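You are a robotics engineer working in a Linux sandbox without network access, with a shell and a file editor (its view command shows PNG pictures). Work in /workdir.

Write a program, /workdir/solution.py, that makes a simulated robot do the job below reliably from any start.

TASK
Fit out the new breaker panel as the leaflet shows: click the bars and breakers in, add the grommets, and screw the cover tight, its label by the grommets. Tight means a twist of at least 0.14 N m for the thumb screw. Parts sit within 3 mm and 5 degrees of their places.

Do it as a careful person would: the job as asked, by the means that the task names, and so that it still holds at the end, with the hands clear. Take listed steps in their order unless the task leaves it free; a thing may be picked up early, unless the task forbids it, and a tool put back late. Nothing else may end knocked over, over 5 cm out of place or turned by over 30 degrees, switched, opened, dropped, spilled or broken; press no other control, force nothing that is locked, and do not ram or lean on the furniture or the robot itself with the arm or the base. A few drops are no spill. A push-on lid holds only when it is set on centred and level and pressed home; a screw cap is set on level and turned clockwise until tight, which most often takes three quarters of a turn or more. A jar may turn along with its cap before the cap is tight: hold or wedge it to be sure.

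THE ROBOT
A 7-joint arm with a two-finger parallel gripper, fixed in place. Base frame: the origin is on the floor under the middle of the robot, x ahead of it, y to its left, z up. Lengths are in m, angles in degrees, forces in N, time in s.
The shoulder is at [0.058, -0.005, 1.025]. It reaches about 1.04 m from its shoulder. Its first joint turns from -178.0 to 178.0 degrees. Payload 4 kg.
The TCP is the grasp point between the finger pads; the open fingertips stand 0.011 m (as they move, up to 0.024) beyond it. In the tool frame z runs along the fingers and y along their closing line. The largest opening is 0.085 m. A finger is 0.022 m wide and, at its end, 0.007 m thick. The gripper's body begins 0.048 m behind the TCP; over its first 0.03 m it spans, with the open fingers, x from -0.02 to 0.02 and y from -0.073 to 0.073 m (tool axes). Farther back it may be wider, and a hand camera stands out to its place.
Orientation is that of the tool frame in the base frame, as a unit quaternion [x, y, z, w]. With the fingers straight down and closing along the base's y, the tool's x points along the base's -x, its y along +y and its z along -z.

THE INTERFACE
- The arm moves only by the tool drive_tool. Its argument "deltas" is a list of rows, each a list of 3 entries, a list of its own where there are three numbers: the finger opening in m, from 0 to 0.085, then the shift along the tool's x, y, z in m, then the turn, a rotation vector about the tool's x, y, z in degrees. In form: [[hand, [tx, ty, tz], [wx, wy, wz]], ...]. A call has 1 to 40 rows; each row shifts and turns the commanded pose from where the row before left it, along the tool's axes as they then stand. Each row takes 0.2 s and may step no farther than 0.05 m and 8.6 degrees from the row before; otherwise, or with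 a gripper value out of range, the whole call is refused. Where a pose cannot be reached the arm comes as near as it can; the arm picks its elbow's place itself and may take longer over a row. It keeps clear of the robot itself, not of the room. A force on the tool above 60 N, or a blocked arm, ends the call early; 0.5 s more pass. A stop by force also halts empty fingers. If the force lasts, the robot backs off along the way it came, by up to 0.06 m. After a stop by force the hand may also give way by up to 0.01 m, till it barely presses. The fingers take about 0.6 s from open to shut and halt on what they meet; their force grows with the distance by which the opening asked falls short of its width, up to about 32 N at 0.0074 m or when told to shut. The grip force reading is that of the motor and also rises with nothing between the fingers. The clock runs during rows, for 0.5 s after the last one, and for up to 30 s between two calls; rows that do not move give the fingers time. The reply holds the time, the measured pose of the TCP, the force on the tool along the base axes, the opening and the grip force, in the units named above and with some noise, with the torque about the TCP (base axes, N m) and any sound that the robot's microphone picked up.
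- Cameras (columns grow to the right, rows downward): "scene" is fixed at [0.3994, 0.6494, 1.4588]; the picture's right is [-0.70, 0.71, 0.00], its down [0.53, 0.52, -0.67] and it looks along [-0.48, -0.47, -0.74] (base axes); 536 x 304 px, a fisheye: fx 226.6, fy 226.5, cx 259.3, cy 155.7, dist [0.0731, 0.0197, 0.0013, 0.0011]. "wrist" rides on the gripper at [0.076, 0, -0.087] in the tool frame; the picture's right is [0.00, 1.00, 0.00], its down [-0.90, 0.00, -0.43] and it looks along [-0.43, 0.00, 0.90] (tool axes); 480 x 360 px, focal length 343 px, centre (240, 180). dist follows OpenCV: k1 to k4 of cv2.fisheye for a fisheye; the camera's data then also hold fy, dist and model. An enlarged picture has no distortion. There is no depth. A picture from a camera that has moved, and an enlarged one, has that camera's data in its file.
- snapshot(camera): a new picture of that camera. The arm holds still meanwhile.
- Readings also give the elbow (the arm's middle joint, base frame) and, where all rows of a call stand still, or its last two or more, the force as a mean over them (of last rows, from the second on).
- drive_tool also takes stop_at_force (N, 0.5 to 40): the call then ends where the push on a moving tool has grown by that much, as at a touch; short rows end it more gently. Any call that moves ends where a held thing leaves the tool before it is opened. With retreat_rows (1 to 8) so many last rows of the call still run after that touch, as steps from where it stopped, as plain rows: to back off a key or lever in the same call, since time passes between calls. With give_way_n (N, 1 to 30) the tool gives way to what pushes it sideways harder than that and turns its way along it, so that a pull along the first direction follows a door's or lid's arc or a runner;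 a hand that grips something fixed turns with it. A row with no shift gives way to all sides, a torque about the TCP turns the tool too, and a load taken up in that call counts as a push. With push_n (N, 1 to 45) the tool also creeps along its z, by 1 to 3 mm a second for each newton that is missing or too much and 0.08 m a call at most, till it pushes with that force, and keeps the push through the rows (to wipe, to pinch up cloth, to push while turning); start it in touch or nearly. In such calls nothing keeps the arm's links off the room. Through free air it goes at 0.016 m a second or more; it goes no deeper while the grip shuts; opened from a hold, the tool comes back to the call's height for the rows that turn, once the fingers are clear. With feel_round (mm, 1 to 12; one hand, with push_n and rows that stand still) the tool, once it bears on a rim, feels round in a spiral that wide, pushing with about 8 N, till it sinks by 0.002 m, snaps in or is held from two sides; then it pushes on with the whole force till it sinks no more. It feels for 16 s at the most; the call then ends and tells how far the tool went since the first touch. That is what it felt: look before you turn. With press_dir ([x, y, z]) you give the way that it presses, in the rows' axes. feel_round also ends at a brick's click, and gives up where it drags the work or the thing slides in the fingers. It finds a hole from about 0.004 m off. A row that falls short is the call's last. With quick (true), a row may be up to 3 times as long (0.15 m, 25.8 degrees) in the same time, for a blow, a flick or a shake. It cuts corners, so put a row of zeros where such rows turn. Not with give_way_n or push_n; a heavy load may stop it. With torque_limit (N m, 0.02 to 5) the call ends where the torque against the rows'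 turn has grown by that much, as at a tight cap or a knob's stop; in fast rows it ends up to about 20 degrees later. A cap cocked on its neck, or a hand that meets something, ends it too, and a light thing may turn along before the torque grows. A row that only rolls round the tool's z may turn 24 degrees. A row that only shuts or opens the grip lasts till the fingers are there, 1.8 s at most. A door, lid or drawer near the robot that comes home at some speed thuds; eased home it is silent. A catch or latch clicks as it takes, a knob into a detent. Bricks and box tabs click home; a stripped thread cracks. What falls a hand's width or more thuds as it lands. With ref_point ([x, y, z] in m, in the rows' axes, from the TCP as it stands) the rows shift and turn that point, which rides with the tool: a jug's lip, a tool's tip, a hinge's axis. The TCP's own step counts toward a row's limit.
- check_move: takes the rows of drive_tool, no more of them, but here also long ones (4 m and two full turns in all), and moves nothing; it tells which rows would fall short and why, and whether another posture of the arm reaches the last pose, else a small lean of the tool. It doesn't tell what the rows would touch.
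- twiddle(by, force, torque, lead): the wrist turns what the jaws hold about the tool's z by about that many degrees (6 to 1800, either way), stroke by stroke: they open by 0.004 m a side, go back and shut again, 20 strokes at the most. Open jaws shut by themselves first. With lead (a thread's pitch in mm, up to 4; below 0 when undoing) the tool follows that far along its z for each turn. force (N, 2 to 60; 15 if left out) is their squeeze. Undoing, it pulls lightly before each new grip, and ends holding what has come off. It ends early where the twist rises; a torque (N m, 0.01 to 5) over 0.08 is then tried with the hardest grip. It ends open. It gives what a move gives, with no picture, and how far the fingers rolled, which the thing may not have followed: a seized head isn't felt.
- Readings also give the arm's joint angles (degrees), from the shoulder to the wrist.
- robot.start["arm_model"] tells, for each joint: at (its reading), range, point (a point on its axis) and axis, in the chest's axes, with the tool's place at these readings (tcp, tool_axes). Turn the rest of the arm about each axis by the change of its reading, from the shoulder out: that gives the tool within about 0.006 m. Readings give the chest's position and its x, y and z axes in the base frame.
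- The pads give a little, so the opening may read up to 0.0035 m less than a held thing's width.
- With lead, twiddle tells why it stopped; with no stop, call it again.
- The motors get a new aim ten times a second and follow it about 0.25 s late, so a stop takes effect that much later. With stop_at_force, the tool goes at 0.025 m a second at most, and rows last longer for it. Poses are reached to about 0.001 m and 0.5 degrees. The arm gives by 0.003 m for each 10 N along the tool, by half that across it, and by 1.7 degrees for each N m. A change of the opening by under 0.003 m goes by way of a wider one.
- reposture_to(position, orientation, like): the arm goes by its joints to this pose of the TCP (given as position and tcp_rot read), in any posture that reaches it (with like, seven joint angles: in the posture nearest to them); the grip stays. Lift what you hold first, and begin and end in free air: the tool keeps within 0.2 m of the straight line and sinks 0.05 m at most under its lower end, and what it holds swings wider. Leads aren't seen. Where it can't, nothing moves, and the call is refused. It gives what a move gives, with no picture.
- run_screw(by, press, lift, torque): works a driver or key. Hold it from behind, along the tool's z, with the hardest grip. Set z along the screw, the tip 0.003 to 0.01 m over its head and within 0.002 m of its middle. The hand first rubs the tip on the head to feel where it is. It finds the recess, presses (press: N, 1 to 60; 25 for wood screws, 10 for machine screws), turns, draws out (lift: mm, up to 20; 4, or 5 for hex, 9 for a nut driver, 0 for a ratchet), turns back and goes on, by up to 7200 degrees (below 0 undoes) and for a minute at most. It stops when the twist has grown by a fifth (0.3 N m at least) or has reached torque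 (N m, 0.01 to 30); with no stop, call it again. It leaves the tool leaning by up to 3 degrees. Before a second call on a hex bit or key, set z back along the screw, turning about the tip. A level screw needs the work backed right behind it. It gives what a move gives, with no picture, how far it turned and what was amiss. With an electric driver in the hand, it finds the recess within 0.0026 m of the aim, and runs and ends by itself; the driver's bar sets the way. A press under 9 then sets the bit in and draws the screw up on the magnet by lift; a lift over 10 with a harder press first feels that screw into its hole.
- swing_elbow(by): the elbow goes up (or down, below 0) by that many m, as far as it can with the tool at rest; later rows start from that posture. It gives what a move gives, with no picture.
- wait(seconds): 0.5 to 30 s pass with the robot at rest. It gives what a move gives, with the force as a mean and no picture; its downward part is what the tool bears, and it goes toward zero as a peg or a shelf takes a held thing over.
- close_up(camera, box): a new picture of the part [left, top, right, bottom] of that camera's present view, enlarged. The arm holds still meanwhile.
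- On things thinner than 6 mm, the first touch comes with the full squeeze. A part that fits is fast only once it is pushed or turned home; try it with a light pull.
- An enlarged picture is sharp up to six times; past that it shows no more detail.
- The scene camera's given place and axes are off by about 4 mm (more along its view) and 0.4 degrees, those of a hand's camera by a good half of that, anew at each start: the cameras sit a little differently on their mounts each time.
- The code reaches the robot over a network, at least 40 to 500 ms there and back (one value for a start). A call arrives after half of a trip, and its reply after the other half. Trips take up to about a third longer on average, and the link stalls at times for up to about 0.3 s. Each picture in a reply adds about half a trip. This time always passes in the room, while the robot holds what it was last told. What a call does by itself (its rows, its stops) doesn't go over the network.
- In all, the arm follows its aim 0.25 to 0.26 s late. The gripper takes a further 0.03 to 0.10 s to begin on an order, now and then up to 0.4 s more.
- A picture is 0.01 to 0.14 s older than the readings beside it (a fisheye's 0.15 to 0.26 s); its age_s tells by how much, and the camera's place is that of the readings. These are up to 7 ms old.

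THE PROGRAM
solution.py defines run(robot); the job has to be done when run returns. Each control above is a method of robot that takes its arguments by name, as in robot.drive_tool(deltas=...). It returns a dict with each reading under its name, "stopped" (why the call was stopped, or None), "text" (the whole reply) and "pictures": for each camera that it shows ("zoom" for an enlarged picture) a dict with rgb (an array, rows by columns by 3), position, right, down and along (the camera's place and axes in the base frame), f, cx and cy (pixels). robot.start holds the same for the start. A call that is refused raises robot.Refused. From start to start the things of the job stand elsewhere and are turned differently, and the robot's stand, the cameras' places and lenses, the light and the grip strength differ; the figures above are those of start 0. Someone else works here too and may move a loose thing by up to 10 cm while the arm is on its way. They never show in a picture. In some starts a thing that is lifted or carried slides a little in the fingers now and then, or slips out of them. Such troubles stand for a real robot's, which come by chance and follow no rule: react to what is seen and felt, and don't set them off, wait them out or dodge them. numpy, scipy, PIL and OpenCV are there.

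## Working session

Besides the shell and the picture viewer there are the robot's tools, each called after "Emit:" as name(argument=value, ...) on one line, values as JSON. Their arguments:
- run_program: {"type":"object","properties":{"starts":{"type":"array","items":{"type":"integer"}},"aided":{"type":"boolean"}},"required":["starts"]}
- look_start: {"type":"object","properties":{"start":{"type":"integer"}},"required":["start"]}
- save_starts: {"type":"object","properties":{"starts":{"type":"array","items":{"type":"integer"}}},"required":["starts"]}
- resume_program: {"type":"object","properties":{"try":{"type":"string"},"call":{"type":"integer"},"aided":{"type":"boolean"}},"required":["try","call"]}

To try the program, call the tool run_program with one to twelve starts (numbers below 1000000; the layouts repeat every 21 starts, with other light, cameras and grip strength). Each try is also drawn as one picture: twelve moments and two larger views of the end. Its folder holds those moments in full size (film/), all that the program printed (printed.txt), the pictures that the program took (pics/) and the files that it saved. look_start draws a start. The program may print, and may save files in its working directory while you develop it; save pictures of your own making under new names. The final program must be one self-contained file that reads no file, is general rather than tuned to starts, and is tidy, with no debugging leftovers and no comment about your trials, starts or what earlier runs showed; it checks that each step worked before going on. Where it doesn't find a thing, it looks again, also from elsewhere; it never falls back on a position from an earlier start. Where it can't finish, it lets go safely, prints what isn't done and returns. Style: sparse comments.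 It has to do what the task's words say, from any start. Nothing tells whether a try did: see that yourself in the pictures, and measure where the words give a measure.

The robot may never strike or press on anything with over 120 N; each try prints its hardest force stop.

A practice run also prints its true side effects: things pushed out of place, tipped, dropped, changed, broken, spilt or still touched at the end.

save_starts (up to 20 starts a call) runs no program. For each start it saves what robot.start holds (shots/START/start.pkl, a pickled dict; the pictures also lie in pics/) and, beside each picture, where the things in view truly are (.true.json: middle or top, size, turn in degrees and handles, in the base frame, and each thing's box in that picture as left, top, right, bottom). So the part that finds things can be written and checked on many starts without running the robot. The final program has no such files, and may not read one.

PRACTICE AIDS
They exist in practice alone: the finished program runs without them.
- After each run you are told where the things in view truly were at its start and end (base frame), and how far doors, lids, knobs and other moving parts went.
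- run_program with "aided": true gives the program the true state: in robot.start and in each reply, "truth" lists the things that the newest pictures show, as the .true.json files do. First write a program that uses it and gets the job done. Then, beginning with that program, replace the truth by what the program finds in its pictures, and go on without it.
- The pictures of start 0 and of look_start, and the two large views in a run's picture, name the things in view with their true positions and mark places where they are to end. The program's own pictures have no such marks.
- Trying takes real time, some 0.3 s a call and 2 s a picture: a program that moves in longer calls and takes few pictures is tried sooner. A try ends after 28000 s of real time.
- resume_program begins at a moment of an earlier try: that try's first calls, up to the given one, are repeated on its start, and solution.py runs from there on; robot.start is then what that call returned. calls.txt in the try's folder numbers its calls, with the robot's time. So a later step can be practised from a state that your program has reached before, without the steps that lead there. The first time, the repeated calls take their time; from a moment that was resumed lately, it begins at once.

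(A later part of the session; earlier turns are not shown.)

```bash
cd /workdir; cat src/a_geometry.py src/b_shapes.py
```

```text
"""Fits out the bar breaker panel: bars, breakers, grommets, cover, thumb screws."""
import contextlib
import functools
import itertools

import cv2
import numpy as np
from scipy.ndimage import maximum_filter1d
from scipy.spatial.transform import Rotation

MM = 0.001
EYE = np.eye(3)
UP = EYE[2]


# ---------------------------------------------------------------- geometry

def unit(v):
    v = np.asarray(v, float)
    return v / (np.linalg.norm(v, axis=-1, keepdims=True) + 1e-12)


def turn(vector):
    flat = np.array(vector, float).reshape(-1, 3)
    return (Rotation.from_rotvec(flat, degrees=True).as_matrix() if len(flat) else flat).reshape(np.shape(vector) + (3,))


def about(axis, degrees):
    return turn(np.multiply.outer(degrees, EYE[axis]))


def turn_vector(R):
    return Rotation.from_matrix(R).as_rotvec(degrees=True)


def angle_of(R):
    return np.degrees(np.arccos(np.clip((np.trace(R, axis1=-2, axis2=-1) - 1) / 2, -1, 1)))


def between(a, b):
    return np.degrees(np.arccos(np.clip(np.sum(unit(a) * unit(b), -1), -1, 1)))


def swing(a, b):
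    """The least turn that takes direction a to b, as a vector."""
    axis = np.cross(a, b)
    if np.linalg.norm(axis) < 1e-9:
        axis = np.cross(a, EYE[np.argmin(np.abs(a))])
    return unit(axis) * between(a, b)


def plumb(R):
    """The nearest turn whose z points straight down."""
    return turn(swing(R[:, 2], -UP)) @ R


def transposed(R):
    return np.swapaxes(R, -1, -2)


class Pose:
    """One rigid pose, or an array of them."""

    def __init__(self, p=(0, 0, 0), R=EYE):
        self.p, self.R = np.array(p, float), np.array(R, float)

    def __mul__(self, other):
        return Pose(self.p + (self.R @ other.p[..., None])[..., 0], self.R @ other.R)

    def __getitem__(self, index):
        return Pose(self.p[index], self.R[index])

    def __len__(self):
        return len(self.p)

    def inverse(self):
        back = transposed(self.R)
        return Pose(-(back @ self.p[..., None])[..., 0], back)

    def of(self, points):
        points = np.asarray(points, float)
        if self.p.ndim == 1:
            return points @ self.R.T + self.p
        return points @ transposed(self.R) + self.p[:, None]

    def moved(self, by):
        return Pose(self.p + by, self.R)

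    def raised(self, by):
        return self.moved(UP * by)

    def backed(self, by):
        return self.moved(-self.R[..., 2] * by)

    @property
    def yaw(self):
        return np.degrees(np.arctan2(self.R[1, 0], self.R[0, 0]))

    @staticmethod
    def stack(poses):
        return Pose([q.p for q in poses], [q.R for q in poses])

    @staticmethod
    def join(arrays):
        return Pose(np.concatenate([q.p for q in arrays]), np.concatenate([q.R for q in arrays]))


class Solids:
    """Oriented blocks; a round one is a cylinder about its z."""

    def __init__(self, centre, R, half, colour, round_):
        self.centre, self.R, self.half, self.colour, self.round = centre, R, half, colour, round_

    @staticmethod
    def of(rows):
        a = np.array([tuple(r) + (0,) * (8 - len(r)) for r in rows], float).reshape(-1, 8)
        ends = a[:, :6].reshape(-1, 3, 2) * MM
        return Solids(ends.mean(2), np.tile(EYE, (len(a), 1, 1)), np.abs(ends[..., 1] - ends[..., 0]) / 2,
                      a[:, 6].astype(int), a[:, 7] > 0)

    @staticmethod
    def join(items):
        items = [s.fields() for s in items] or [Solids.of([]).fields()]
        return Solids(*map(np.concatenate, zip(*items)))

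    def fields(self):
        return self.centre, self.R, self.half, self.colour, self.round

    def __getitem__(self, index):
        return Solids(*[f[index] for f in self.fields()])

    def __len__(self):
        return len(self.centre)

    def at(self, pose):
        return Solids(pose.of(self.centre), pose.R @ self.R, self.half, self.colour, self.round)

    def corners(self):
        signs = np.array(list(itertools.product((-1, 1), repeat=3)))
        return self.centre[:, None] + (signs * self.half[:, None]) @ transposed(self.R)

    def hull(self):
        """Corners of the blocks and points on the cylinders' rims."""
        rim = np.array([(np.cos(a), np.sin(a), z) for a in np.arange(16) * np.pi / 8 for z in (-1, 1)])
        rims = [centre + (rim * half) @ R.T for centre, R, half, _, _ in zip(*self[self.round].fields())]
        return np.concatenate([self[~self.round].corners().reshape(-1, 3)] + rims)

    def distances(self, points):
        """Signed distances, points by blocks."""
        q = np.einsum('pbi,bij->pbj', points[:, None] - self.centre, self.R)
        d = np.abs(q) - self.half
        d[:, self.round, :2] = (np.linalg.norm(q[..., :2], axis=-1) - self.half[:, 0])[:, self.round, None]
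        return np.linalg.norm(np.maximum(d, 0), axis=-1) + np.minimum(d.max(-1), 0)

    def hit(self, i, origin, rays):
        """How far along each ray block i is met; infinite for a miss."""
        o, v, half = (origin - self.centre[i]) @ self.R[i], rays @ self.R[i] + 1e-12, self.half[i]
        a, b = (-half - o) / v, (half - o) / v
        near, far = np.minimum(a, b), np.maximum(a, b)
        if self.round[i]:
            vv = v[..., 0] ** 2 + v[..., 1] ** 2
            mid = -(v[..., :2] @ o[:2]) / vv
            chord = mid ** 2 - (o[:2] @ o[:2] - half[0] ** 2) / vv
            chord = np.sign(chord) * np.sqrt(np.abs(chord))
            near[..., 0], far[..., 0] = mid - chord, mid + chord
        near = np.maximum(np.maximum(near[..., 0], near[..., 1]), near[..., 2])
        far = np.minimum(np.minimum(far[..., 0], far[..., 1]), far[..., 2])
        return np.where((near < far) & (far > 0), near, np.inf)

    def blocks(self, eye, points, slack):
        """Which points are hidden from the eye."""
        hidden = np.zeros(len(points), bool)
        if len(points):
            rays, far = unit(points - eye), np.linalg.norm(points - eye, axis=1)
            along = (self.centre - eye) @ rays.T
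            aside = np.sum((self.centre - eye) ** 2, 1)[:, None] - along ** 2
            for i in np.nonzero((aside < np.sum(self.half ** 2, 1)[:, None]).any(1))[0]:
                hidden |= self.hit(i, eye, rays) < far - slack
        return hidden


def gaps(body, poses, world, limit=0.03):
    """The gap between each block of the body and the world at each pose, up to limit; below 0 they overlap."""
    result = np.full((len(poses), len(body)), limit)
    extent = (np.abs(world.R) @ world.half[..., None])[..., 0] + limit
    world_low, world_high = world.centre - extent, world.centre + extent
    for first in range(0, len(poses), 400):
        part = poses[first:first + 400]
        centres, axes = part.of(body.centre), part.R[:, None] @ body.R
        extent = (np.abs(axes) @ body.half[..., None])[..., 0]
        low, high = centres - extent, centres + extent
        k, j = np.nonzero(((low.min(0)[:, None] < world_high) & (high.max(0)[:, None] > world_low)).all(-1))
        n, pair = np.nonzero(((low[:, k] < world_high[j]) & (high[:, k] > world_low[j])).all(-1))
        k, j = k[pair], j[pair]
        t, a, b = np.einsum('ni,nij->nj', centres[n, k] - world.centre[j], world.R[j]), world.half[j], body.half[k]
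        C = transposed(world.R[j]) @ axes[n, k]
        A = np.abs(C)
        gap = np.maximum((np.abs(t) - a - np.einsum('nij,nj->ni', A, b)).max(1),
                         (np.abs(np.einsum('ni,nij->nj', t, C)) - b - np.einsum('ni,nij->nj', a, A)).max(1))
        n, k, t, a, b, C, A, gap = [x[gap < limit] for x in (n, k, t, a, b, C, A, gap)]
        for i in range(3):
            u, v = (i + 1) % 3, (i + 2) % 3
            length = np.sqrt(np.maximum(1 - C[:, i] ** 2, 1e-4))
            apart = np.abs(t[:, v, None] * C[:, u] - t[:, u, None] * C[:, v]) - a[:, u, None] * A[:, v] - a[:, v, None] * A[:, u] \
                - b[:, [1, 2, 0]] * A[:, i][:, [2, 0, 1]] - b[:, [2, 0, 1]] * A[:, i][:, [1, 2, 0]]
            gap = np.maximum(gap, np.where(length > 0.05, apart / length, -1).max(1))
        np.minimum.at(result, (first + n, k), gap)
    return result


# ---------------------------------------------------------------- shapes (mm)

WOOD, PALE, GREY, BLACK, RED, BLUE, YELLOW, GREEN, WHITE, BRASS, STEEL, OTHER = range(12)


def ring(centre, radius, axis=2, sign=1, count=10):
    """A round mark on a face, as edge rows: point, tangent, two normals, smooth, weight."""
    u, v, n = EYE[(axis + 1) % 3], EYE[(axis + 2) % 3], EYE[axis] * sign
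    a = (np.arange(count)[:, None] + 0.5) * 2 * np.pi / count
    out, along = np.cos(a) * u + np.sin(a) * v, np.cos(a) * v - np.sin(a) * u
    return [np.r_[(centre + radius * o) * MM, t, n, n, 0] for o, t in zip(out, along)]


class Shape:
    """Blocks, with points sampled on their edges and faces for matching with pictures.
    same are its symmetries, rests the turns in which it can lie, twins the shifts and turns that look much alike."""

    def __init__(self, name, rows, key, step, marks=(), same=(EYE,), rests=(EYE,), looks=None, bevel=0, twins=()):
        self.name, self.key, self.step, self.same, self.rests = name, key, step * MM, np.array(same), np.array(rests)
        self.solids, self.looks, self.bevel = Solids.of(rows), Solids.of(looks or rows), bevel * MM
        self.corners = self.solids.hull()
        self.middle = (self.corners.min(0) + self.corners.max(0)) / 2
        self.twins = [self.turned(Pose([shift * MM, 0, 0]), R) for shift, R in twins]
        self.radius = np.linalg.norm(self.corners - self.middle, axis=1).max()
        self.colours = sorted(set(self.looks.colour))
        shuffled = np.random.default_rng(0).permutation
        self.edges = shuffled(self.sample_edges(self.step) + list(marks))
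        self.skin = shuffled(self.sample_skin(self.step))

    def apart(self, turns, R):
        """The angles between turns of the shape, its symmetry aside."""
        return angle_of(transposed(turns)[..., None, :, :] @ (R @ self.same)).min(-1)

    def colour_at(self, points):
        inside = self.looks.distances(points) < 0
        last = len(self.looks) - 1 - inside[:, ::-1].argmax(1)
        return np.where(inside.any(1), self.looks.colour[last], -1)

    def sample_edges(self, step):
        rows, s = [], self.looks
        for centre, half, round_ in zip(s.centre, s.half, s.round):
            if round_:
                count = 24
                for a in np.arange(count) * 360 / count:
                    out, along = about(2, a).T[:2]
                    for end in (-1, 1) if half[0] > step or a % 45 == 0 else ():
                        rows.append(np.r_[centre + out * half[0] + UP * end * half[2], along, out, UP * end, 0])
                    for z in (-0.6, 0, 0.6) if half[2] > step else ():
                        rows.append(np.r_[centre + out * half[0] + UP * z * half[2], UP,
                                          about(2, a - 180 / count)[:, 0], about(2, a + 180 / count)[:, 0], 1])
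                continue
            for axis, i, j in itertools.product(range(3), (-1, 1), (-1, 1)):
                n, m = EYE[(axis + 1) % 3] * i, EYE[(axis + 2) % 3] * j
                count = int(2 * half[axis] / step + 0.6)
                for t in (np.arange(count) + 0.5) * 2 / max(count, 1) - 1:
                    rows.append(np.r_[centre + (n + m + EYE[axis] * t) * half, EYE[axis], n, m, 0])
        rows = np.array(rows)
        P, n, m = rows[:, :3], rows[:, 6:9] * 4e-5, rows[:, 9:12] * 4e-5
        own, above, beside, across = [self.colour_at(P + i * n + j * m) for i, j in ((-1, -1), (1, -1), (-1, 1), (1, 1))]
        hidden = (above >= 0) & (beside >= 0)
        seamless = ((above == own) | (beside == own) | (above == across) & (above >= 0) & (across == own)
                    | (beside == across) & (beside >= 0) & (across == own))
        rows[above >= 0, 6:9] = rows[above >= 0, 9:12]
        rows[beside >= 0, 9:12] = rows[beside >= 0, 6:9]
        return list(rows[(rows[:, 12] > 0) | ~hidden & ~seamless])

    def sample_skin(self, step):
        """Rows of point, normal, area and colour."""
        rows, s = [], self.looks
        for centre, half, colour, round_ in zip(s.centre, s.half, s.colour, s.round):
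            counts = np.maximum((2 * half / step / 1.3).round().astype(int), 1)
            ticks = [((np.arange(c) + 0.5) * 2 / c - 1) * h for c, h in zip(counts, half)]
            for axis, sign in itertools.product((2,) if round_ else range(3), (-1, 1)):
                spots = np.array(list(itertools.product(*ticks[:axis], [sign * half[axis]], *ticks[axis + 1:])))
                area = 4 * half.prod() / half[axis] / len(spots)
                rows += [np.r_[centre + q, EYE[axis] * sign, area, colour] for q in spots
                         if not round_ or np.hypot(*q[:2]) < half[0] * 0.9]
            for out, z in itertools.product(about(2, np.arange(0, 360, 30))[:, :, 0], ticks[2]) if round_ else ():
                rows.append(np.r_[centre + out * half[0] + UP * z, out, np.pi * half[0] * half[2] / 3 / counts[2], colour])
        rows = np.array(rows)
        return rows[self.colour_at(rows[:, :3] + rows[:, 3:6] * 4e-5) < 0]

    def turned(self, pose, R):
        """The pose after a turn, or each of several, about the shape's middle, in its own axes."""
        return pose * Pose(self.middle - R @ self.middle, R)

    def levelled(self, pose, floor):
        """The nearest pose in which the shape rests flat on the floor, if there is one close by."""
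        turns = (pose.R @ self.same)[:, None] @ transposed(self.rests)
        i, j = np.unravel_index(turns[..., 2, 2].argmax(), turns.shape[:2])
        if turns[i, j, 2, 2] < 0.985 or abs(pose.of(self.corners)[:, 2].min() - floor) > 0.005:
            return None
        return self.resting(*pose.of(self.middle)[:2], floor, turn(swing(turns[i, j, :, 2], UP)) @ pose.R)

    def resting(self, x, y, floor, R):
        """The pose with that turn whose middle is over x, y and whose lowest point is on the floor."""
        p = np.array([x, y, 0.0]) - R @ self.middle
        p[2] = floor - (self.corners @ R[2]).min()
        return Pose(p, R)


def mirrored(x0, x1, y0, y1, *rest, x=(1, -1), y=(1, -1)):
    return [(i * x0, i * x1, j * y0, j * y1, *rest) for i in x for j in y]


def disc(x, y, radius, z0, z1, colour):
    return x - radius, x + radius, y - radius, y + radius, z0, z1, colour, 1


RIM, BUS, SEAT, NOTCH, PITCH = 66, 14, 32, 42, 19
HANDLE = (-35, 35, 48, 56, 3, 25)
HOLES = [(i * 147, j * 82) for i, j in ((-1, -1), (1, 1), (1, -1), (-1, 1))]
SIDES = [EYE, about(1, 90), about(1, -90), about(0, 90), about(0, -90), about(0, 180)]
HALF_TURNS = [EYE, about(2, 180), about(0, 180), about(1, 180)]


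def panel_shape():
    rows = [(-160, 160, -95, 95, 1, 6, GREY), (-160, 160, 91, 95, 1, RIM, GREY), (-160, 160, -95, -91, 1, NOTCH, GREY),
            (-115, 115, -42.7, 42.7, 6, BUS, BLACK)]
    rows += mirrored(156, 160, -95, 95, 1, RIM, GREY, y=(1,)) + mirrored(138, 156, 73, 91, 51, RIM, GREY)
    rows += mirrored(10.5, 69.5, -95, -91, NOTCH, RIM, GREY, y=(1,)) + mirrored(90.5, 160, -95, -91, NOTCH, RIM, GREY, y=(1,))
    rows += mirrored(-118, 118, 39.3, 42.7, 6, 20.3, BLACK, x=(1,)) + mirrored(160, 182, -12, 12, 0, 3, STEEL, y=(1,))
    rows += [disc(x, 0, 5, 3, 5, STEEL) for x in (-172, 172)]
    for y, colour in ((65, WHITE), (-65, GREEN)):
        rows += [(-73.5, 73.5, y - 9.5, y + 9.5, 6, SEAT, colour)]
        for wall in ((70.5, 73.5, y - 9.5, y + 9.5), (25, 73.5, y - 9.5, y - 6.5), (25, 73.5, y + 6.5, y + 9.5)):
            rows += mirrored(*wall, SEAT, 37.5, colour, y=(1,))
    paint = [(x - 1.4, x + 1.4, 12.5, 27.5, BUS, 20.5, OTHER) for x in np.arange(-5.5, 6) * PITCH]
    marks = [row for x, y in HOLES for row in ring((x, y, RIM), 2.75, count=12)]
    return Shape('panel', rows, GREEN, 8, marks, looks=rows + paint)


def breaker_shape(name, poles, colour):
    w, t = poles * PITCH / 2 - 0.5, 5 if poles == 1 else 14.5
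    top = [(-w, w, -22, 22, 49.5, 60, colour), (-t, t, -11.8, -3.8, 60, 70, colour)]
    looks = [(-w, w, -38, 38, 9, 49.5, BLACK)] + top
    for x in (np.arange(poles) - (poles - 1) / 2) * PITCH:
        looks += [(x - 7.5, x + 7.5, *ys, 0.5, 9, BLACK) for ys in ((-38, 10), (30, 38))] + [disc(x, -31, 3.6, 49.5, 49.7, STEEL)]
    return Shape(name, [(-w, w, -38, 38, 0, 49.5, BLACK)] + top, colour, 5, rests=SIDES[:5], looks=looks, bevel=1.3,
                 twins=[(0, about(2, 180))])


def bar_shape(name, colour):
    xs = np.arange(-60, 61, 12)
    marks = [row for x in xs for side in (1, -1) for row in ring((x, 6 * side, 7), 1.8, 1, side, 4)]
    rows = [(-70, 70, -6, 6, 0, 14, colour)]
    return Shape(name, rows, colour, 6, marks, HALF_TURNS[:2], [SIDES[i] for i in (0, 1, 3, 5)],
                 rows + [disc(x, 0, 3.4, 14, 15.6, colour) for x in xs], 0.8,
                 [(0, R) for R in about(0, [90, 180, 270])] + [(12, EYE), (-12, EYE)])


def cover_shape():
    rows = mirrored(-160, 160, 23, 95, 0, 3, GREY, x=(1,)) + mirrored(115, 160, -23, 23, 0, 3, GREY, y=(1,))
    rows += [HANDLE + (BLACK,)]
    marks = [row for x, y in HOLES for row in ring((x, y, 3), 3.5, count=12)]
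    return Shape('cover', rows, GREY, 10, marks, looks=rows + [(-114, 114, -73, -29.3, 3, 3.2, WHITE)], bevel=0.5)


PANEL = panel_shape()
GROUND_BAR, NEUTRAL_BAR = bar_shape('ground bar', BRASS), bar_shape('neutral bar', STEEL)
MAIN, DOUBLE = breaker_shape('main breaker', 2, BLACK), breaker_shape('double breaker', 2, GREEN)
RED_20, BLUE_15, YELLOW_GF = [breaker_shape(name + ' breaker', 1, colour)
                              for name, colour in (('red', RED), ('blue', BLUE), ('yellow', YELLOW))]
GROMMET = Shape('grommet', mirrored(-15, 15, 2.5, 6.5, 0, 24, BLACK, x=(1,)) + [(-10, 10, -2.5, 2.5, 0, 24, BLACK)],
                BLACK, 3.5, same=HALF_TURNS, rests=[SIDES[i] for i in (0, 1, 3)], bevel=1.2, twins=[(0, about(1, 90))])
COVER = cover_shape()
SCREW = Shape('thumb screw', [disc(0, 0, *part, STEEL) for part in ((9.5, 18.5, 28), (6.2, 12, 13.3), (4, 13.3, 18.5), (2.4, 0, 12))],
              STEEL, 3.5, same=about(2, np.arange(0, 360, 15)), rests=[SIDES[i] for i in (0, 1, 5)], bevel=0.5)
LEAFLET = Shape('leaflet', [(-210, 210, 0, 300, -4, 0, WHITE)], WHITE, 14, rests=[about(0, 60)])
STRIP = Shape('screw strip', [(-85, 85, -14, 14, 0, 16, PALE)], PALE, 8, same=HALF_TURNS[:2])
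REST = Shape('cover rest', [(-80, 80, -8, 8, 0, 18, PALE)], PALE, 8, same=HALF_TURNS[:2])
KINDS = ((RED_20, BLUE_15, YELLOW_GF), (MAIN, DOUBLE), (GROUND_BAR, NEUTRAL_BAR))
BENCH = Solids.of([(-650, 650, -275, 400, -100, 0, WOOD), (-1500, 1500, 400, 500, 0, 1000, OTHER),
                   (680, 800, -1500, 1500, 0, 1000, OTHER)])


def fingertip(opening):
    """How far the fingertips stand beyond the TCP."""
    return np.interp(opening, [0, 0.02, 0.03, 0.044, 0.06, 0.072, 0.085],
                     [0.0243, 0.0243, 0.0236, 0.0219, 0.0187, 0.0154, 0.0109])


def hand_shape(opening):
    """The first four blocks are the fingers' ends."""
    y, z = opening / 2 / MM, fingertip(opening) / MM
    rows = mirrored(-11, 11, y, y + 7.5, z - 6, z, BLACK, x=(1,)) + mirrored(-11, 11, y, y + 13, z - 42, z - 6, BLACK, x=(1,))
    rows += mirrored(-15, 15, y + 2, y + 31, z - 58, z - 42, BLACK, x=(1,))
    rows += mirrored(-20, 20, max(y - 12, 0), max(y + 31, 50), -48, z - 50, BLACK, x=(1,))
    reach = max(y + 31, 63)
    rows += [(-20, 20, -reach, reach, -93, -48, BLACK), (-56, -30, -16, 16, -120, -77, BLACK),
             (35, 99, -15, 15, -122, -77, BLACK), (30, 80, -49, 49, -172, -123, BLACK),
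             (-37, 37, -37, 37, -150, -90, BLACK), (-45, 45, -45, 45, -355, -150, BLACK)]
    return Solids.of(rows)
```

```bash
cd /workdir; cat src/c_vision.py src/d_arm.py
```

```text
# ---------------------------------------------------------------- pictures

# Colour, share, then mean and spread of log red/green, log blue/green and log brightness, all relative to the table.
TONES = np.array([
    (WOOD, 0, 0.2, -0.03, 0.06, -0.60, 0.03, 0.05, 0.30), (WOOD, 0, 0.8, 0.00, 0.00, 0.00, 0.02, 0.03, 0.14),
    (PALE, 0, 0.8, -0.03, 0.03, 0.43, 0.03, 0.04, 0.13), (PALE, 0, 0.2, -0.10, 0.12, 0.42, 0.02, 0.07, 0.10),
    (PALE, 1, 1.0, 0.02, 0.01, -0.67, 0.03, 0.05, 0.18), (GREY, 0, 1.0, -0.13, 0.22, 0.05, 0.02, 0.03, 0.25),
    (GREY, 1, 0.2, -0.22, 0.27, -0.78, 0.06, 0.05, 0.22), (GREY, 1, 0.8, -0.14, 0.23, -0.38, 0.03, 0.04, 0.23),
    (BLACK, 0, 0.2, -0.13, 0.25, -1.33, 0.03, 0.04, 0.27), (BLACK, 0, 0.8, -0.11, 0.21, -0.54, 0.02, 0.03, 0.25),
    (BLACK, 1, 1.0, -0.06, 0.15, -0.95, 0.04, 0.06, 0.22), (RED, 0, 1.0, 0.53, 0.17, -0.15, 0.27, 0.03, 0.30),
    (RED, 1, 1.0, 0.78, 0.12, -0.84, 0.08, 0.05, 0.16), (BLUE, 0, 1.0, -0.27, 0.58, -0.14, 0.07, 0.10, 0.22),
    (BLUE, 1, 1.0, -0.31, 0.64, -0.85, 0.07, 0.06, 0.22), (YELLOW, 0, 1.0, 0.05, -0.67, 0.07, 0.04, 0.19, 0.15),
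    (YELLOW, 1, 1.0, 0.11, -0.83, -0.53, 0.03, 0.16, 0.20), (GREEN, 0, 1.0, -0.48, -0.09, -0.21, 0.08, 0.06, 0.13),
    (GREEN, 1, 1.0, -0.37, 0.06, -0.95, 0.09, 0.08, 0.41), (WHITE, 0, 1.0, -0.11, 0.19, 0.48, 0.02, 0.03, 0.15),
    (WHITE, 1, 1.0, -0.10, 0.15, 0.18, 0.02, 0.04, 0.35), (BRASS, 0, 0.6, 0.00, -0.20, 0.17, 0.04, 0.06, 0.21),
    (BRASS, 0, 0.4, -0.09, 0.00, 0.43, 0.03, 0.13, 0.15), (BRASS, 1, 0.7, 0.13, -0.34, -0.63, 0.03, 0.08, 0.15),
    (BRASS, 1, 0.3, 0.05, -0.15, -0.34, 0.04, 0.09, 0.29), (STEEL, 0, 0.2, -0.18, 0.27, 0.00, 0.04, 0.05, 0.15),
    (STEEL, 0, 0.8, -0.12, 0.21, 0.37, 0.02, 0.03, 0.27), (STEEL, 1, 0.8, -0.02, 0.04, -0.34, 0.02, 0.04, 0.23),
    (STEEL, 1, 0.2, -0.09, 0.16, 0.04, 0.03, 0.04, 0.33), (OTHER, 0, 0.5, -0.10, 0.10, -0.40, 0.25, 0.30, 0.60),
], np.float32)
TABLE_TONE = np.array([0.12, -0.21, 5.08], np.float32)


def camera_pose(picture):
    u, _, v = np.linalg.svd(np.array([picture['right'], picture['down'], picture['along']], float).T)
    return Pose(picture['position'], u @ v)


def tones_of(rgb):
    r, g, b = np.moveaxis(np.log(rgb.astype(np.float32) + 20), -1, 0)
    return np.stack([r - g, b - g, (r + g + b) / 3], -1)


def edge_field(rgb, blur):
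    """The direction of the edge at each pixel, as its doubled angle, with a strength of up to 1."""
    smooth = cv2.GaussianBlur(rgb.astype(np.float32), (0, 0), blur)
    dx, dy = cv2.Sobel(smooth, -1, 1, 0, scale=1 / 8), cv2.Sobel(smooth, -1, 0, 1, scale=1 / 8)
    xx, xy, yy = (dx * dx).mean(2), (dx * dy).mean(2), (dy * dy).mean(2)
    return np.dstack([xx - yy, 2 * xy]) / (xx + yy + (2.5 + 0.025 * smooth.mean(2)) ** 2)[..., None]


def table_tone(tones, guess):
    """The commonest wood-like tone of a picture, or the guess where it shows too little wood."""
    tones = tones[::3, ::3].reshape(-1, 3)
    tone = guess
    for spread in ((0.05, 0.07, 0.3), (0.035, 0.05, 0.2), (0.025, 0.035, 0.15), (0.02, 0.03, 0.12)):
        weights = np.exp(-0.5 * (((tones - tone) / spread) ** 2).sum(1))
        if weights.mean() < 0.008:
            return guess
        tone = (weights @ tones / weights.sum()).astype(np.float32)
    return tone


class View:
    """A wrist picture, prepared for matching. Colours and depths are kept at half size."""

    def __init__(self, picture, arm):
        self.arm, self.tool, self.rgb = arm, arm.reading, cv2.convertScaleAbs(picture['rgb'], alpha=arm.gain)
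        self.lens = self.tool.inverse() * camera_pose(picture)
        self.f, self.centre = picture['f'], np.array([picture['cx'], picture['cy']]) - 0.5
        self.size = np.array(self.rgb.shape[1::-1])
        self.fingers = hand_shape(arm.width)[:8].at(arm.pose)
        self.field = cv2.resize(edge_field(self.rgb, 0.7), None, fx=0.5, fy=0.5, interpolation=cv2.INTER_AREA)
        self.busy = np.linalg.norm(self.field, axis=2).ravel()
        tones = tones_of(cv2.resize(self.rgb, None, fx=0.5, fy=0.5, interpolation=cv2.INTER_AREA))
        self.tone = table_tone(tones, arm.tone)
        odds = np.zeros((OTHER + 1, 2) + tones.shape[:2], np.float32)
        tones = np.moveaxis(tones - self.tone, -1, 0).copy()
        for colour, side, share, *row in TONES:
            z = sum(((tones[i] - row[i]) / row[i + 3]) ** 2 for i in range(3))
            z = np.square(1 / (1 + z / 9))
            odds[int(colour), int(side)] += share / np.prod(row[3:]) * z * z * z
        self.odds = (odds / odds.sum((0, 1))).astype(np.float16)
        self.depth = self.expected = self.fresh = self.world = None

    @property
    def pose(self):
        return Pose(self.tool.p, self.arm.bias @ self.tool.R) * self.lens * self.arm.mount

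    def project(self, points):
        q = self.pose.inverse().of(points)
        return q[..., :2] / np.maximum(q[..., 2:], 1e-3) * self.f + self.centre, q[..., 2]

    def rays(self, pixels):
        return np.concatenate([(pixels - self.centre) / self.f, np.ones(pixels.shape[:-1] + (1,))], -1) @ self.pose.R.T

    def shows(self, points, margin=0):
        pixels, depth = self.project(points)
        return (depth > 0.03) & np.all((pixels >= margin) & (pixels <= self.size - 1 - margin), -1)

    def expect(self, world, panel=None):
        """Renders what is known, so that only the rest counts as evidence."""
        self.world, eye = world, self.pose.p
        shape = self.odds.shape[2:]
        rays = self.rays(np.dstack(np.meshgrid(np.arange(shape[1]), np.arange(shape[0]))) * 2 + 0.5)
        self.depth, owners = np.full(shape, 9, np.float32), np.full(shape, -1)
        solids = Solids.join([world, self.fingers])
        pixels, depth = self.project(solids.corners())
        low = np.where(depth.min(1, keepdims=True) > 0.01, pixels.min(1) // 2, 0)
        high = np.where(depth.min(1, keepdims=True) > 0.01, pixels.max(1) // 2 + 2, self.size)
        low, high = [np.clip(a, 0, shape[::-1]).astype(int) for a in (low, high)]
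        for i in np.nonzero((high > low).all(1) & (depth.max(1) > 0))[0]:
            part = np.s_[low[i, 1]:high[i, 1], low[i, 0]:high[i, 0]]
            far = solids.hit(i, eye, rays[part]) * (i < len(world) or 1e-3)
            nearer = far < self.depth[part]
            self.depth[part][nearer], owners[part][nearer] = far[nearer], i
        points, colours = rays * self.depth[..., None], np.r_[solids.colour, OTHER][owners]
        normals = np.cross(np.gradient(points, axis=0), np.gradient(points, axis=1))
        steep = np.abs(unit(normals)[..., 2]) < 0.6
        labels, paints = colours * 2 + steep, np.random.default_rng(0).uniform(0, 255, (2 * len(solids) + 2, 3))
        known = edge_field(paints[2 * owners + steep], 0.8)
        self.fresh = self.field - 0.6 * known * np.maximum(np.sum(known * self.field, 2, keepdims=True), 0)
        self.expected = np.where(colours == OTHER, 0.3, 0).astype(np.float32)
        for label in np.unique(labels):
            near = cv2.dilate((labels == label).astype(np.uint8), np.ones((3, 3)))
            self.expected = np.maximum(self.expected, near * self.odds[label // 2, label % 2])
        if panel is not None:
            self.expected *= self.ribbed(panel, points + eye)
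        self.depth[[0, -1]], self.depth[:, [0, -1]] = 0, 0
        return self

    def ribbed(self, panel, points):
        """1, or less where the black bus should show its ribs and something hides them."""
        on_bus = (np.abs(panel.inverse().of(points) / MM - (0, 0, BUS)) < (112, 37, 1)).all(-1)
        if not on_bus.any():
            return 1
        (a, b), depth = self.project(points[on_bus].mean(0) + np.outer((0, MM), panel.R[:, 1]))
        (du, dv), size = unit(b - a), int(PITCH * MM * self.f / 2 / max(depth[0], 0.05)) + 1
        ribs = cv2.blur(np.maximum(self.field @ [dv * dv - du * du, -2 * du * dv], 0), (size, size))
        return np.where(on_bus, np.clip(ribs / 0.1 - 0.4, 0.1, 1), 1)

    def gain(self, colour):
        """By how much each pixel looks more like a top or a side of this colour than like what is expected there."""
        odds = self.odds[colour].astype(np.float32)
        if colour == BLACK:
            odds[1] = odds.max(0)
        return np.clip(np.log((odds + 0.005) / (self.expected + 0.012)) / 2.5, -1, 1)

    def outline(self, shape, pose):
        """The shape's edge rows that the picture can show, moved onto the rounding of the edges."""
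        rows, eye = shape.edges, pose.inverse().of(self.pose.p)
        a, b = [np.sum((eye - rows[:, :3]) * rows[:, i:i + 3], 1) for i in (6, 9)]
        seen = np.where(rows[:, 12] > 0, a * b < 0, np.maximum(a, b) > 0.01) & self.shows(pose.of(rows[:, :3]), 4)
        others = Solids.join([shape.looks.at(pose), self.fingers] + [self.world] * (self.world is not None))
        seen[seen] = ~others.blocks(self.pose.p, pose.of(rows[seen, :3]), 0.001)
        rows, a, b = rows[seen], a[seen, None], b[seen, None]
        n, m = rows[:, 6:9], rows[:, 9:12]
        out = unit(np.where(a * b < 0, n * np.abs(b) + m * np.abs(a), n + m))
        rows[:, :3] += shape.bevel * (out - n - m) * (np.sum(n * m, 1, keepdims=True) < 0.5)
        return rows

    def match(self, rows, pose, reach):
        """For each edge row, the plane through the eye that holds the picture's edge, and its strength.
        Over a long reach the rows first vote on one shift for all."""
        points = pose.of(rows[:, :3])
        pixels, depth = self.project(points)
        along = unit(self.project(points + rows[:, 3:6] @ pose.R.T * 1e-4)[0] - pixels)
        across = along[:, ::-1] * [1, -1]
        scale = self.f / np.median(depth)
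        spread, leap = max(min(reach, 0.0015) * scale, 0.9), int(reach * scale * 1.3) * (reach > 0.002)
        steps = np.arange(-int(2 * spread + 1.5 * leap) - 3, int(2 * spread + 1.5 * leap) + 4)
        grid = pixels[:, None, None] + steps[:, None, None] * across[:, None, None] \
            + np.array([-1.5, 0, 1.5])[:, None] * along[:, None, None]
        grid = grid.reshape(len(rows), -1, 2).astype(np.float32)
        profile = cv2.remap(self.rgb, grid, None, cv2.INTER_LINEAR, borderMode=cv2.BORDER_REPLICATE)
        profile = profile.reshape(len(rows), -1, 3, 3).mean(2)
        slope = np.sqrt(((profile[:, 2:] - profile[:, :-2]) ** 2).mean(-1))
        left, mid, right = slope[:, :-2], slope[:, 1:-1], slope[:, 2:]
        offsets = steps[2:-2] + 0.5 * (left - right) / np.minimum(left - 2 * mid + right, -1e-6)
        strength = mid / (mid + 10 + 0.1 * profile[:, 2:-2].mean(-1)) * ((mid >= left) & (mid > right))
        index, shift = np.arange(len(rows)), 0
        if leap:
            votes = cv2.GaussianBlur(strength, (0, 1), 0.5 + 0.0004 * scale)
            shifts = np.array(list(itertools.product(np.linspace(-leap, leap, 2 * min(leap, 12) + 1), repeat=2)))
            sums = votes[index, (shifts @ across.T).round().astype(int) - steps[2]].sum(1)
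            shift = across @ shifts[np.argmax(sums * (1 - 0.05 * (shifts ** 2).sum(1) / leap ** 2))][:, None]
        best = index, np.argmax(strength * np.exp(-0.5 * ((offsets - shift) / spread) ** 2), 1)
        found = pixels + np.clip(offsets[best], steps[0], steps[-1])[:, None] * across
        return points, unit(np.cross(self.rays(found), self.rays(found + along))), strength[best], depth / self.f


FLAT, FREE = (0.01, 0.01, 1e-5, 1e-5, 1e-5, 0.2), (0.01, 0.01, 0.01, 0.2, 0.2, 0.2)


def align(shape, pose, views, slack, reaches=(3, 2, 1.5, 1, 0.7, 0.5), axes=EYE, calibrate=False):
    """Fits the pose to the pictures' edges, held back by slack (m, rad); also tells how well each edge point fits."""
    outlines = [(view, view.outline(shape, pose)) for view in views]
    outlines = [(view, rows) for view, rows in outlines if len(rows) > 3]
    if not outlines:
        return pose, np.zeros(1)
    arm = views[0].arm
    prior = np.diag(np.r_[slack, (0.003,) * 3 + (0.005,) * 6 if calibrate else ()] ** -2.0)
    for part in np.s_[:3, :3], np.s_[3:6, 3:6]:
        prior[part] = axes @ prior[part] @ axes.T
    total = np.zeros(len(prior))
    if calibrate:
        total[6:] = np.r_[arm.mount.p, np.radians(turn_vector([arm.mount.R, arm.bias])).ravel()]
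    for reach in np.array(reaches) * MM:
        H, g, fits = prior, prior @ total, []
        middle = pose.of(shape.middle)
        for view, rows in outlines:
            points, normals, strength, grain = view.match(rows, pose, reach)
            eye = view.pose
            miss = np.sum(normals * (points - eye.p), 1)
            J = np.c_[normals, np.cross(points - middle, normals)]
            if calibrate:
                J = np.c_[J, -normals @ eye.R, -np.cross(points - eye.p, normals) @ eye.R,
                          -np.cross(points - view.tool.p, normals)]
            weights = strength ** 2 / (1 + (miss / np.maximum(0.7 * reach, 0.6 * grain)) ** 2) ** 2 / (grain + 0.0005) ** 2
            H, g = H + J.T * weights @ J, g + J.T @ (weights * miss)
            fits.append(np.minimum(2.2 * strength, 1) * np.exp(-0.5 * (miss / (0.7 * grain + 0.0004)) ** 2))
        step = -np.linalg.solve(H, g)
        total += step
        R = turn(np.degrees(step[3:6]))
        pose = Pose(middle + step[:3] + R @ (pose.p - middle), R @ pose.R)
        if calibrate:
            arm.mount = arm.mount * Pose(step[6:9], turn(np.degrees(step[9:12])))
            arm.bias = turn(np.degrees(step[12:])) @ arm.bias
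    return pose, np.concatenate(fits)


class Evidence:
    """Scores many poses of one shape against some pictures; its rivals differ from it in colour alone."""

    def __init__(self, shape, views, random, rivals=()):
        self.shape, self.views, self.random, self.clutter = shape, views, random, 1.0 * (shape.radius > 0.04)
        self.gains = [np.array([view.gain(c) for c in shape.colours]) for view in views]
        self.rivals = [Evidence(other, views, random) for other in rivals]

    def pixels(self, view, seen, points):
        q = points.astype(np.float32) @ transposed(seen.R).astype(np.float32) + seen.p[:, None].astype(np.float32)
        scale = np.float32(view.f / 2) / np.maximum(q[..., 2], np.float32(0.01))
        height, width = view.depth.shape
        u = np.clip(q[..., 0] * scale + np.float32(view.centre[0] / 2 + 0.25), 0, width - 1).astype(np.int32)
        v = np.clip(q[..., 1] * scale + np.float32(view.centre[1] / 2 + 0.25), 0, height - 1).astype(np.int32)
        index = v * width + u
        return index, q[..., 2] < view.depth.ravel()[index] + np.float32(0.003), q

    def terms(self, poses, count=None):
        """Colour evidence, area seen, edge evidence, edge length seen and the plain area that shows edges.
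        With a count, only so many points are used, and no edges that known things explain."""
        shape = self.shape
        skin, edges = shape.skin[:count], shape.edges[:count]
        layer = 2 * np.searchsorted(shape.colours, skin[:, 7]) + (poses.R[:, 2] @ skin[:, 3:6].T < 0.6)
        share = skin[:, 6] * shape.skin[:, 6].sum() / skin[:, 6].sum()
< truncated lines 246-275 >
... _, edge, length, busy = np.concatenate(
            [self.terms(poses[first:first + 4000], count) for first in range(0, len(poses), 4000)], 1)
        return colour + (edge - 0.15 * length) * 1.5 * self.shape.step - self.clutter * busy

    def guesses(self, count, turns, floor, within, key):
        """Poses that put a random point of the shape that has the key colour on a random pixel of that colour."""
        shape, random, poses = self.shape, self.random, []
        anchors = shape.skin[shape.skin[:, 7] == key]
        maps = []
        for view, gains in zip(self.views, self.gains):
            gain = cv2.blur(gains[shape.colours.index(key)].max(0), (2, 2)) * (view.depth > 0.01)
            v, u = np.nonzero(gain > 0.3)
            rays = view.rays(np.c_[u, v] * 2 + 0.5)
            keep = within(view.pose.p + rays * ((floor.level + 0.03 - view.pose.p[2]) / rays[:, 2])[:, None])
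            maps.append((rays[keep], gain[v, u][keep] ** 2 / view.f ** 2))
        whole = sum(weights.sum() for _, weights in maps)
        for view, (rays, weights) in zip(self.views, maps):
            n = int(count * weights.sum() / (whole + 1e-12))
            if n:
                rays, R = rays[random.choice(len(rays), n, p=weights / weights.sum())], turns(n)
                rows = anchors[random.integers(len(anchors), size=(n, 5))]
                facing = -np.einsum('nki,nji,nj->nk', rows[..., 3:6], R, rays) + random.random((n, 5))
                arm = np.einsum('nij,nj->ni', R, rows[np.arange(n), facing.argmax(1), :3])
                height = floor.level - (R[:, 2] @ shape.corners.T).min(1) + floor.spread * random.random(n)
                for _ in range(2):
                    reach = (height + arm[:, 2] - view.pose.p[2]) / rays[:, 2]
                    guess = Pose(view.pose.p + rays * reach[:, None] - arm, R)
                    height = floor.drop(shape, guess).p[:, 2]
                poses.append(floor.drop(shape, guess))
        return Pose.join(poses) if poses else None

    def climb(self, poses, floor, tumble, sizes):
        """Improves each pose by random steps of these sizes."""
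        shape, random, n, tries = self.shape, self.random, len(poses), 36
        for size in sizes:
            trial = poses[np.repeat(np.arange(n), tries)]
            spin = random.normal(size=(n * tries, 3)) * [tumble, tumble, 1] * size * min(1.5 / shape.radius ** 0.7, 14)
            spin[1::tries] = 180 * (trial.R[1::tries, :, 2] if tumble else UP)
            shift = random.normal(size=(n * tries, 3)) * size * (0.002 + 0.16 * shape.corners.std(0))
            spin[::tries], shift[::tries], shift[1::tries] = 0, 0, 0
            spin[2::3] *= 0.2
            R = turn(spin) @ trial.R
            middle = trial.of([shape.middle])[:, 0] + np.einsum('nij,nj->ni', trial.R, shift)
            trial = floor.drop(shape, Pose(middle - R @ shape.middle, R))
            scores = self.score(trial, 110 if size > 0.25 else 260).reshape(n, tries)
            poses = trial[np.arange(n) * tries + scores.argmax(1)]
        return poses, scores.max(1)

    def unlike(self, poses, scores, count, crowd):
        """The best poses that differ from each other, with no more than a crowd of them at one place."""
        middles, chosen = poses.of([self.shape.middle])[:, 0], []
        for i in np.argsort(-scores)[:400 + 8 * count]:
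            close = np.linalg.norm(middles[chosen] - middles[i], axis=1) < 0.5 * self.shape.radius + 0.005
            alike = self.shape.apart(poses.R[chosen], poses.R[i]) < 25
            if not (close & alike).any() and close.sum() < crowd and len(chosen) < count:
                chosen.append(i)
        return poses[chosen]

    def search(self, turns, floor, within, count=3000, keep=8, tumble=False, key=None):
        """The likeliest poses, the best first."""
        poses = self.guesses(count, turns, floor, within, key or self.shape.key)
        sizes = (1, 0.8, 0.6, 0.45, 0.3, 0.2, 0.13, 0.08)
        if poses is None:
            return []
        scores = self.score(poses, 70)
        if count > 1000 * keep:
            crowd = self.unlike(poses, scores, 10 * keep, keep * (2 + 3 * tumble))
            poses, scores = self.climb(crowd, floor, tumble, (1, 1, 0.8, 0.6, 0.5))
        poses, scores = self.climb(self.unlike(poses, scores, keep, 2 + 4 * tumble), floor, tumble, sizes * (1 + tumble))
        return [poses[i] for i in np.argsort(-scores) if scores[i] > 0]


class Floor:
    """Where a thing comes to rest: on a level, or on the known solids over it."""

    def __init__(self, level, solids=None, centre=None):
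        self.level, self.spread, self.heights = level, 0, None
        if solids is not None:
            self.corner = centre[:2] - 0.4
            grid = np.dstack(np.meshgrid(*[np.arange(400) * 0.002 + c for c in self.corner], indexing='ij'))
            self.heights = np.full(grid.shape[:2], level)
            for i, corners in enumerate(solids.corners()):
                low, high = [np.clip((a[:2] - self.corner) / 0.002, 0, 400).astype(int)
                             for a in (corners.min(0), corners.max(0) + 0.002)]
                part, eye = np.s_[low[0]:high[0], low[1]:high[1]], np.r_[corners.mean(0)[:2], level + 50]
                rays = (np.dstack([grid[part], np.full(grid[part].shape[:2], level)]) - eye) / 50
                self.heights[part] = np.maximum(self.heights[part], eye[2] - solids.hit(i, eye, rays))
            self.heights, self.spread = cv2.erode(self.heights, np.ones((2, 2))), 0.06

    def drop(self, shape, poses):
        """The poses, moved up or down till they touch; on a heap they may sink in a little."""
        height = self.level - (poses.R[:, 2] @ shape.corners.T).min(1)
        if self.heights is not None:
            points = poses.of(shape.skin[:120, :3])
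            cells = np.clip((points[..., :2] - self.corner) / 0.002 + 1, 0, 399).astype(int)
            top = (self.heights[cells[..., 0], cells[..., 1]] - points[..., 2]).max(1) + poses.p[:, 2]
            height = np.maximum(height, np.clip(poses.p[:, 2], top - 0.012, top + 0.002))
        return Pose(np.c_[poses.p[:, :2], height], poses.R)

# ---------------------------------------------------------------- arm

DOWN = np.diag([-1.0, 1.0, -1.0])
STILL = [0.0, 0.0, 0.0]


class Arm:
    """Turns poses into rows and keeps track of the commanded pose."""

    def __init__(self, robot):
        self.robot, start = robot, robot.start
        self.mount, self.bias, self.tone = Pose(), EYE, TABLE_TONE
        self.read(start)
        self.aim, self.opening = self.pose, 0.085
        points = np.array(start['arm_model']['point']) + start['chest position']
        self.shoulder = np.r_[points[0, :2], points[1, 2]]
        self.upper, self.fore = np.linalg.norm(points[3] - points[1]), np.linalg.norm(points[5] - points[3])
        self.wrist = np.linalg.norm(points[5] - start['position']) - 0.002
        self.lens = self.pose.inverse() * camera_pose(start['pictures']['wrist'])
        self.gain = max(1.0, 120 / max(np.percentile(start['pictures']['wrist']['rgb'].mean(2), 75), 10))

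    @property
    def pose(self):
        return Pose(self.reading.p, self.bias @ self.reading.R)

    def read(self, reply):
        self.reading = Pose(reply['position'], Rotation.from_quat(reply['tcp_rot']).as_matrix())
        self.width, self.joints = reply['gripper_width'], np.array(reply['joint angles'])
        self.force = np.array(reply.get('mean force', reply['wrist_force']))
        self.stopped, self.heard = reply['stopped'] or '', str(reply.get('heard', ''))

    def posture(self, poses):
        """Joint angles with the elbow up, and the shoulder's distance from the wrist."""
        x, z = poses.R[..., 0], poses.R[..., 2]
        w = poses.p - z * self.wrist - self.shoulder
        span, a, b = np.linalg.norm(w, axis=-1), self.upper, self.fore
        bend = np.degrees(np.arccos(np.clip((span ** 2 - a * a - b * b) / (2 * a * b), -1, 1)))
        lift = between(w, UP) - np.degrees(np.arccos(np.clip((a * a + span ** 2 - b * b) / (2 * a * span), -1, 1)))
        pan = np.degrees(np.arctan2(w[..., 1], w[..., 0]))
        frame = about(2, pan) @ about(1, lift + bend)
        v = np.einsum('...i,...ij->...j', z, frame)
        twist, pitch = np.degrees(np.arctan2(v[..., 1], v[..., 0])), between(v, UP)
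        v = np.einsum('...i,...ij->...j', -x, frame @ about(2, twist) @ about(1, pitch))
        roll = -np.degrees(np.arctan2(v[..., 1], v[..., 0]))
        return np.stack([pan, lift, 0 * pan, bend, -twist, pitch, roll], -1), span

    def strain(self, poses):
        """0 for an easy pose, over 1 for one out of reach."""
        q, span = self.posture(poses)
        full = self.upper + self.fore
        terms = [(span - full + 0.036) / 0.03, (q[..., 3] - 122) / 16, (q[..., 5] - 100) / 13, (28 - q[..., 5]) / 18,
                 (np.abs(q[..., 4]) - 85) / 35, (np.abs(q[..., 6]) - 135) / 27, (2 - q[..., 1]) / 25]
        return np.maximum(np.max(terms, 0), 0)

    def drawn_in(self, poses, span):
        """The poses, moved level toward the shoulder where the wrist would be farther from it than the span."""
        w = poses.p - poses.R[..., 2] * self.wrist - self.shoulder
        span = np.maximum(span, self.upper + self.fore - 0.008)
        excess = np.maximum(np.hypot(w[:, 0], w[:, 1]) - np.sqrt(np.maximum(span ** 2 - w[:, 2] ** 2, 0)), 0)
        return poses.moved(-unit(w * [1, 1, 0]) * excess[:, None])

    def line(self, start, end, count):
        """Poses from start to end, rolling the way that the last joint allows."""
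        lean = swing(start.R[:, 2], end.R[:, 2])
        rest = (turn(lean) @ start.R).T @ end.R
        roll = np.degrees(np.arctan2(rest[1, 0], rest[0, 0]))
        t = np.linspace(0, 1, 13)

        def at(t, roll):
            return Pose(start.p + np.outer(t, end.p - start.p), turn(np.outer(t, lean)) @ start.R @ about(2, t * roll))

        last = np.unwrap(self.posture(at(t, roll))[0][:, 6], period=360)
        if abs(last[-1]) > 180 and abs(roll) > 20:
            roll -= 360 * np.sign(roll)
        return self.drawn_in(at(np.linspace(0, 1, count + 1), roll), self.posture(Pose.stack([start, end]))[1].max())

    def route(self, stops, start=None, step=0.045, angle=8.2):
        """The poses that the rows lead through, the start first."""
        poses = [Pose.stack([start or self.aim])]
        for end in stops:
            begin = poses[-1][-1]
            rough = self.line(begin, end, 12)
            turned = angle_of(transposed(rough.R[:-1]) @ rough.R[1:]).max() * 12
            count = int(max(12 * np.linalg.norm(np.diff(rough.p, axis=0), axis=1).max() / step, turned / angle)) + 1
            poses.append(self.line(begin, end, count)[1:])
        return Pose.join(poses)

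    def follow(self, route, settle=0, **options):
        """Drives along a route that begins at the commanded pose; True if nothing stopped it."""
        steps, heard = route[:-1].inverse() * route[1:], ''
        rows = [[self.opening, shift.tolist(), twist.tolist()] for shift, twist in zip(steps.p, turn_vector(steps.R))]
        rows += [[self.opening, STILL, STILL]] * settle
        for first in range(0, len(rows), 40):
            self.read(self.robot.drive_tool(deltas=rows[first:first + 40], **options))
            heard = self.heard = heard + self.heard
            if self.stopped:
                self.aim = self.pose
                return False
        self.aim = route[-1]
        if np.linalg.norm(self.force) < 7 and not options:
            off = self.pose.p - self.aim.p
            if np.linalg.norm(off) > 0.006 or angle_of(self.pose.R @ self.aim.R.T) > 3:
                self.aim, self.stopped = self.pose, 'fell short'
                return False
            self.aim = Pose(self.aim.p + 0.25 * off, turn(0.25 * turn_vector(self.pose.R @ self.aim.R.T)) @ self.aim.R)
        return True

    def move(self, *stops, step=0.045, angle=8.2, settle=0, **options):
        return self.follow(self.route(stops, step=step, angle=angle), settle, **options)

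    def home_in(self, target, within=0.0004, tries=5):
        """Corrects the tool's pose by its readings, in free air."""
        for _ in range(tries):
            off, twist = target.p - self.pose.p, turn_vector(target.R @ self.pose.R.T)
            if np.linalg.norm(off * [1, 1, 0.5]) < within and np.linalg.norm(twist) < 900 * within:
                break
            self.aim = self.pose
            if not self.move(Pose(self.pose.p + 0.7 * off, turn(0.7 * twist) @ self.pose.R), step=0.01, settle=1):
                return False
        self.aim = self.pose
        return True

    def hold_still(self, rows=2):
        self.read(self.robot.drive_tool(deltas=[[self.opening, STILL, STILL]] * rows))

    def feel_down(self, force, width):
        """Presses straight down and feels round for a way in."""
        self.read(self.robot.drive_tool(deltas=[[self.opening, STILL, STILL]] * 3, push_n=force, feel_round=width,
                                        press_dir=(self.pose.R.T @ -UP).tolist()))
        self.aim = self.pose

    def grip(self, opening):
        self.opening = float(np.clip(opening, 0, 0.085))
        self.hold_still(1)

    def reposture(self, pose):
        like = self.posture(pose)[0]
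        try:
            self.read(self.robot.reposture_to(position=pose.p.tolist(), like=like.tolist(),
                                              orientation=Rotation.from_matrix(pose.R).as_quat().tolist()))
        except self.robot.Refused:
            return False
        self.aim = self.pose if self.stopped else pose
        return not self.stopped

    def picture(self, target=None, size=None):
        """A wrist picture, or an enlarged one of size metres about the target."""
        if target is not None:
            q = (self.pose * self.lens * self.mount).inverse().of(target)
            info = self.robot.start['pictures']['wrist']
            full = np.array(info['rgb'].shape[1::-1], float)
            half = full / 2 * np.clip(size / q[2] * info['f'] / full[1], 0.2, 1)
            centre = np.clip(q[:2] / q[2] * info['f'] + [info['cx'], info['cy']], half, full - half)
            if half[0] < 0.42 * full[0]:
                box = np.r_[centre - half, centre + half].round().astype(int).tolist()
                return View(self.robot.close_up(camera='wrist', box=box)['pictures']['zoom'], self)
        return View(self.robot.snapshot(camera='wrist')['pictures']['wrist'], self)

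    def viewpoint(self, target, distance, heading, lean=0, roll=0):
        """The tool's pose for a camera that looks at the target, leaning from plumb toward heading."""
        tool = about(2, heading + 180) @ DOWN
        level = turn(swing((tool @ self.lens.R)[:, 2], -UP)) @ tool
        R = turn(about(2, heading)[:, 1] * -lean) @ about(2, roll) @ level
        return Pose(target - (R @ self.lens.R)[:, 2] * distance - R @ self.lens.p, R)
```

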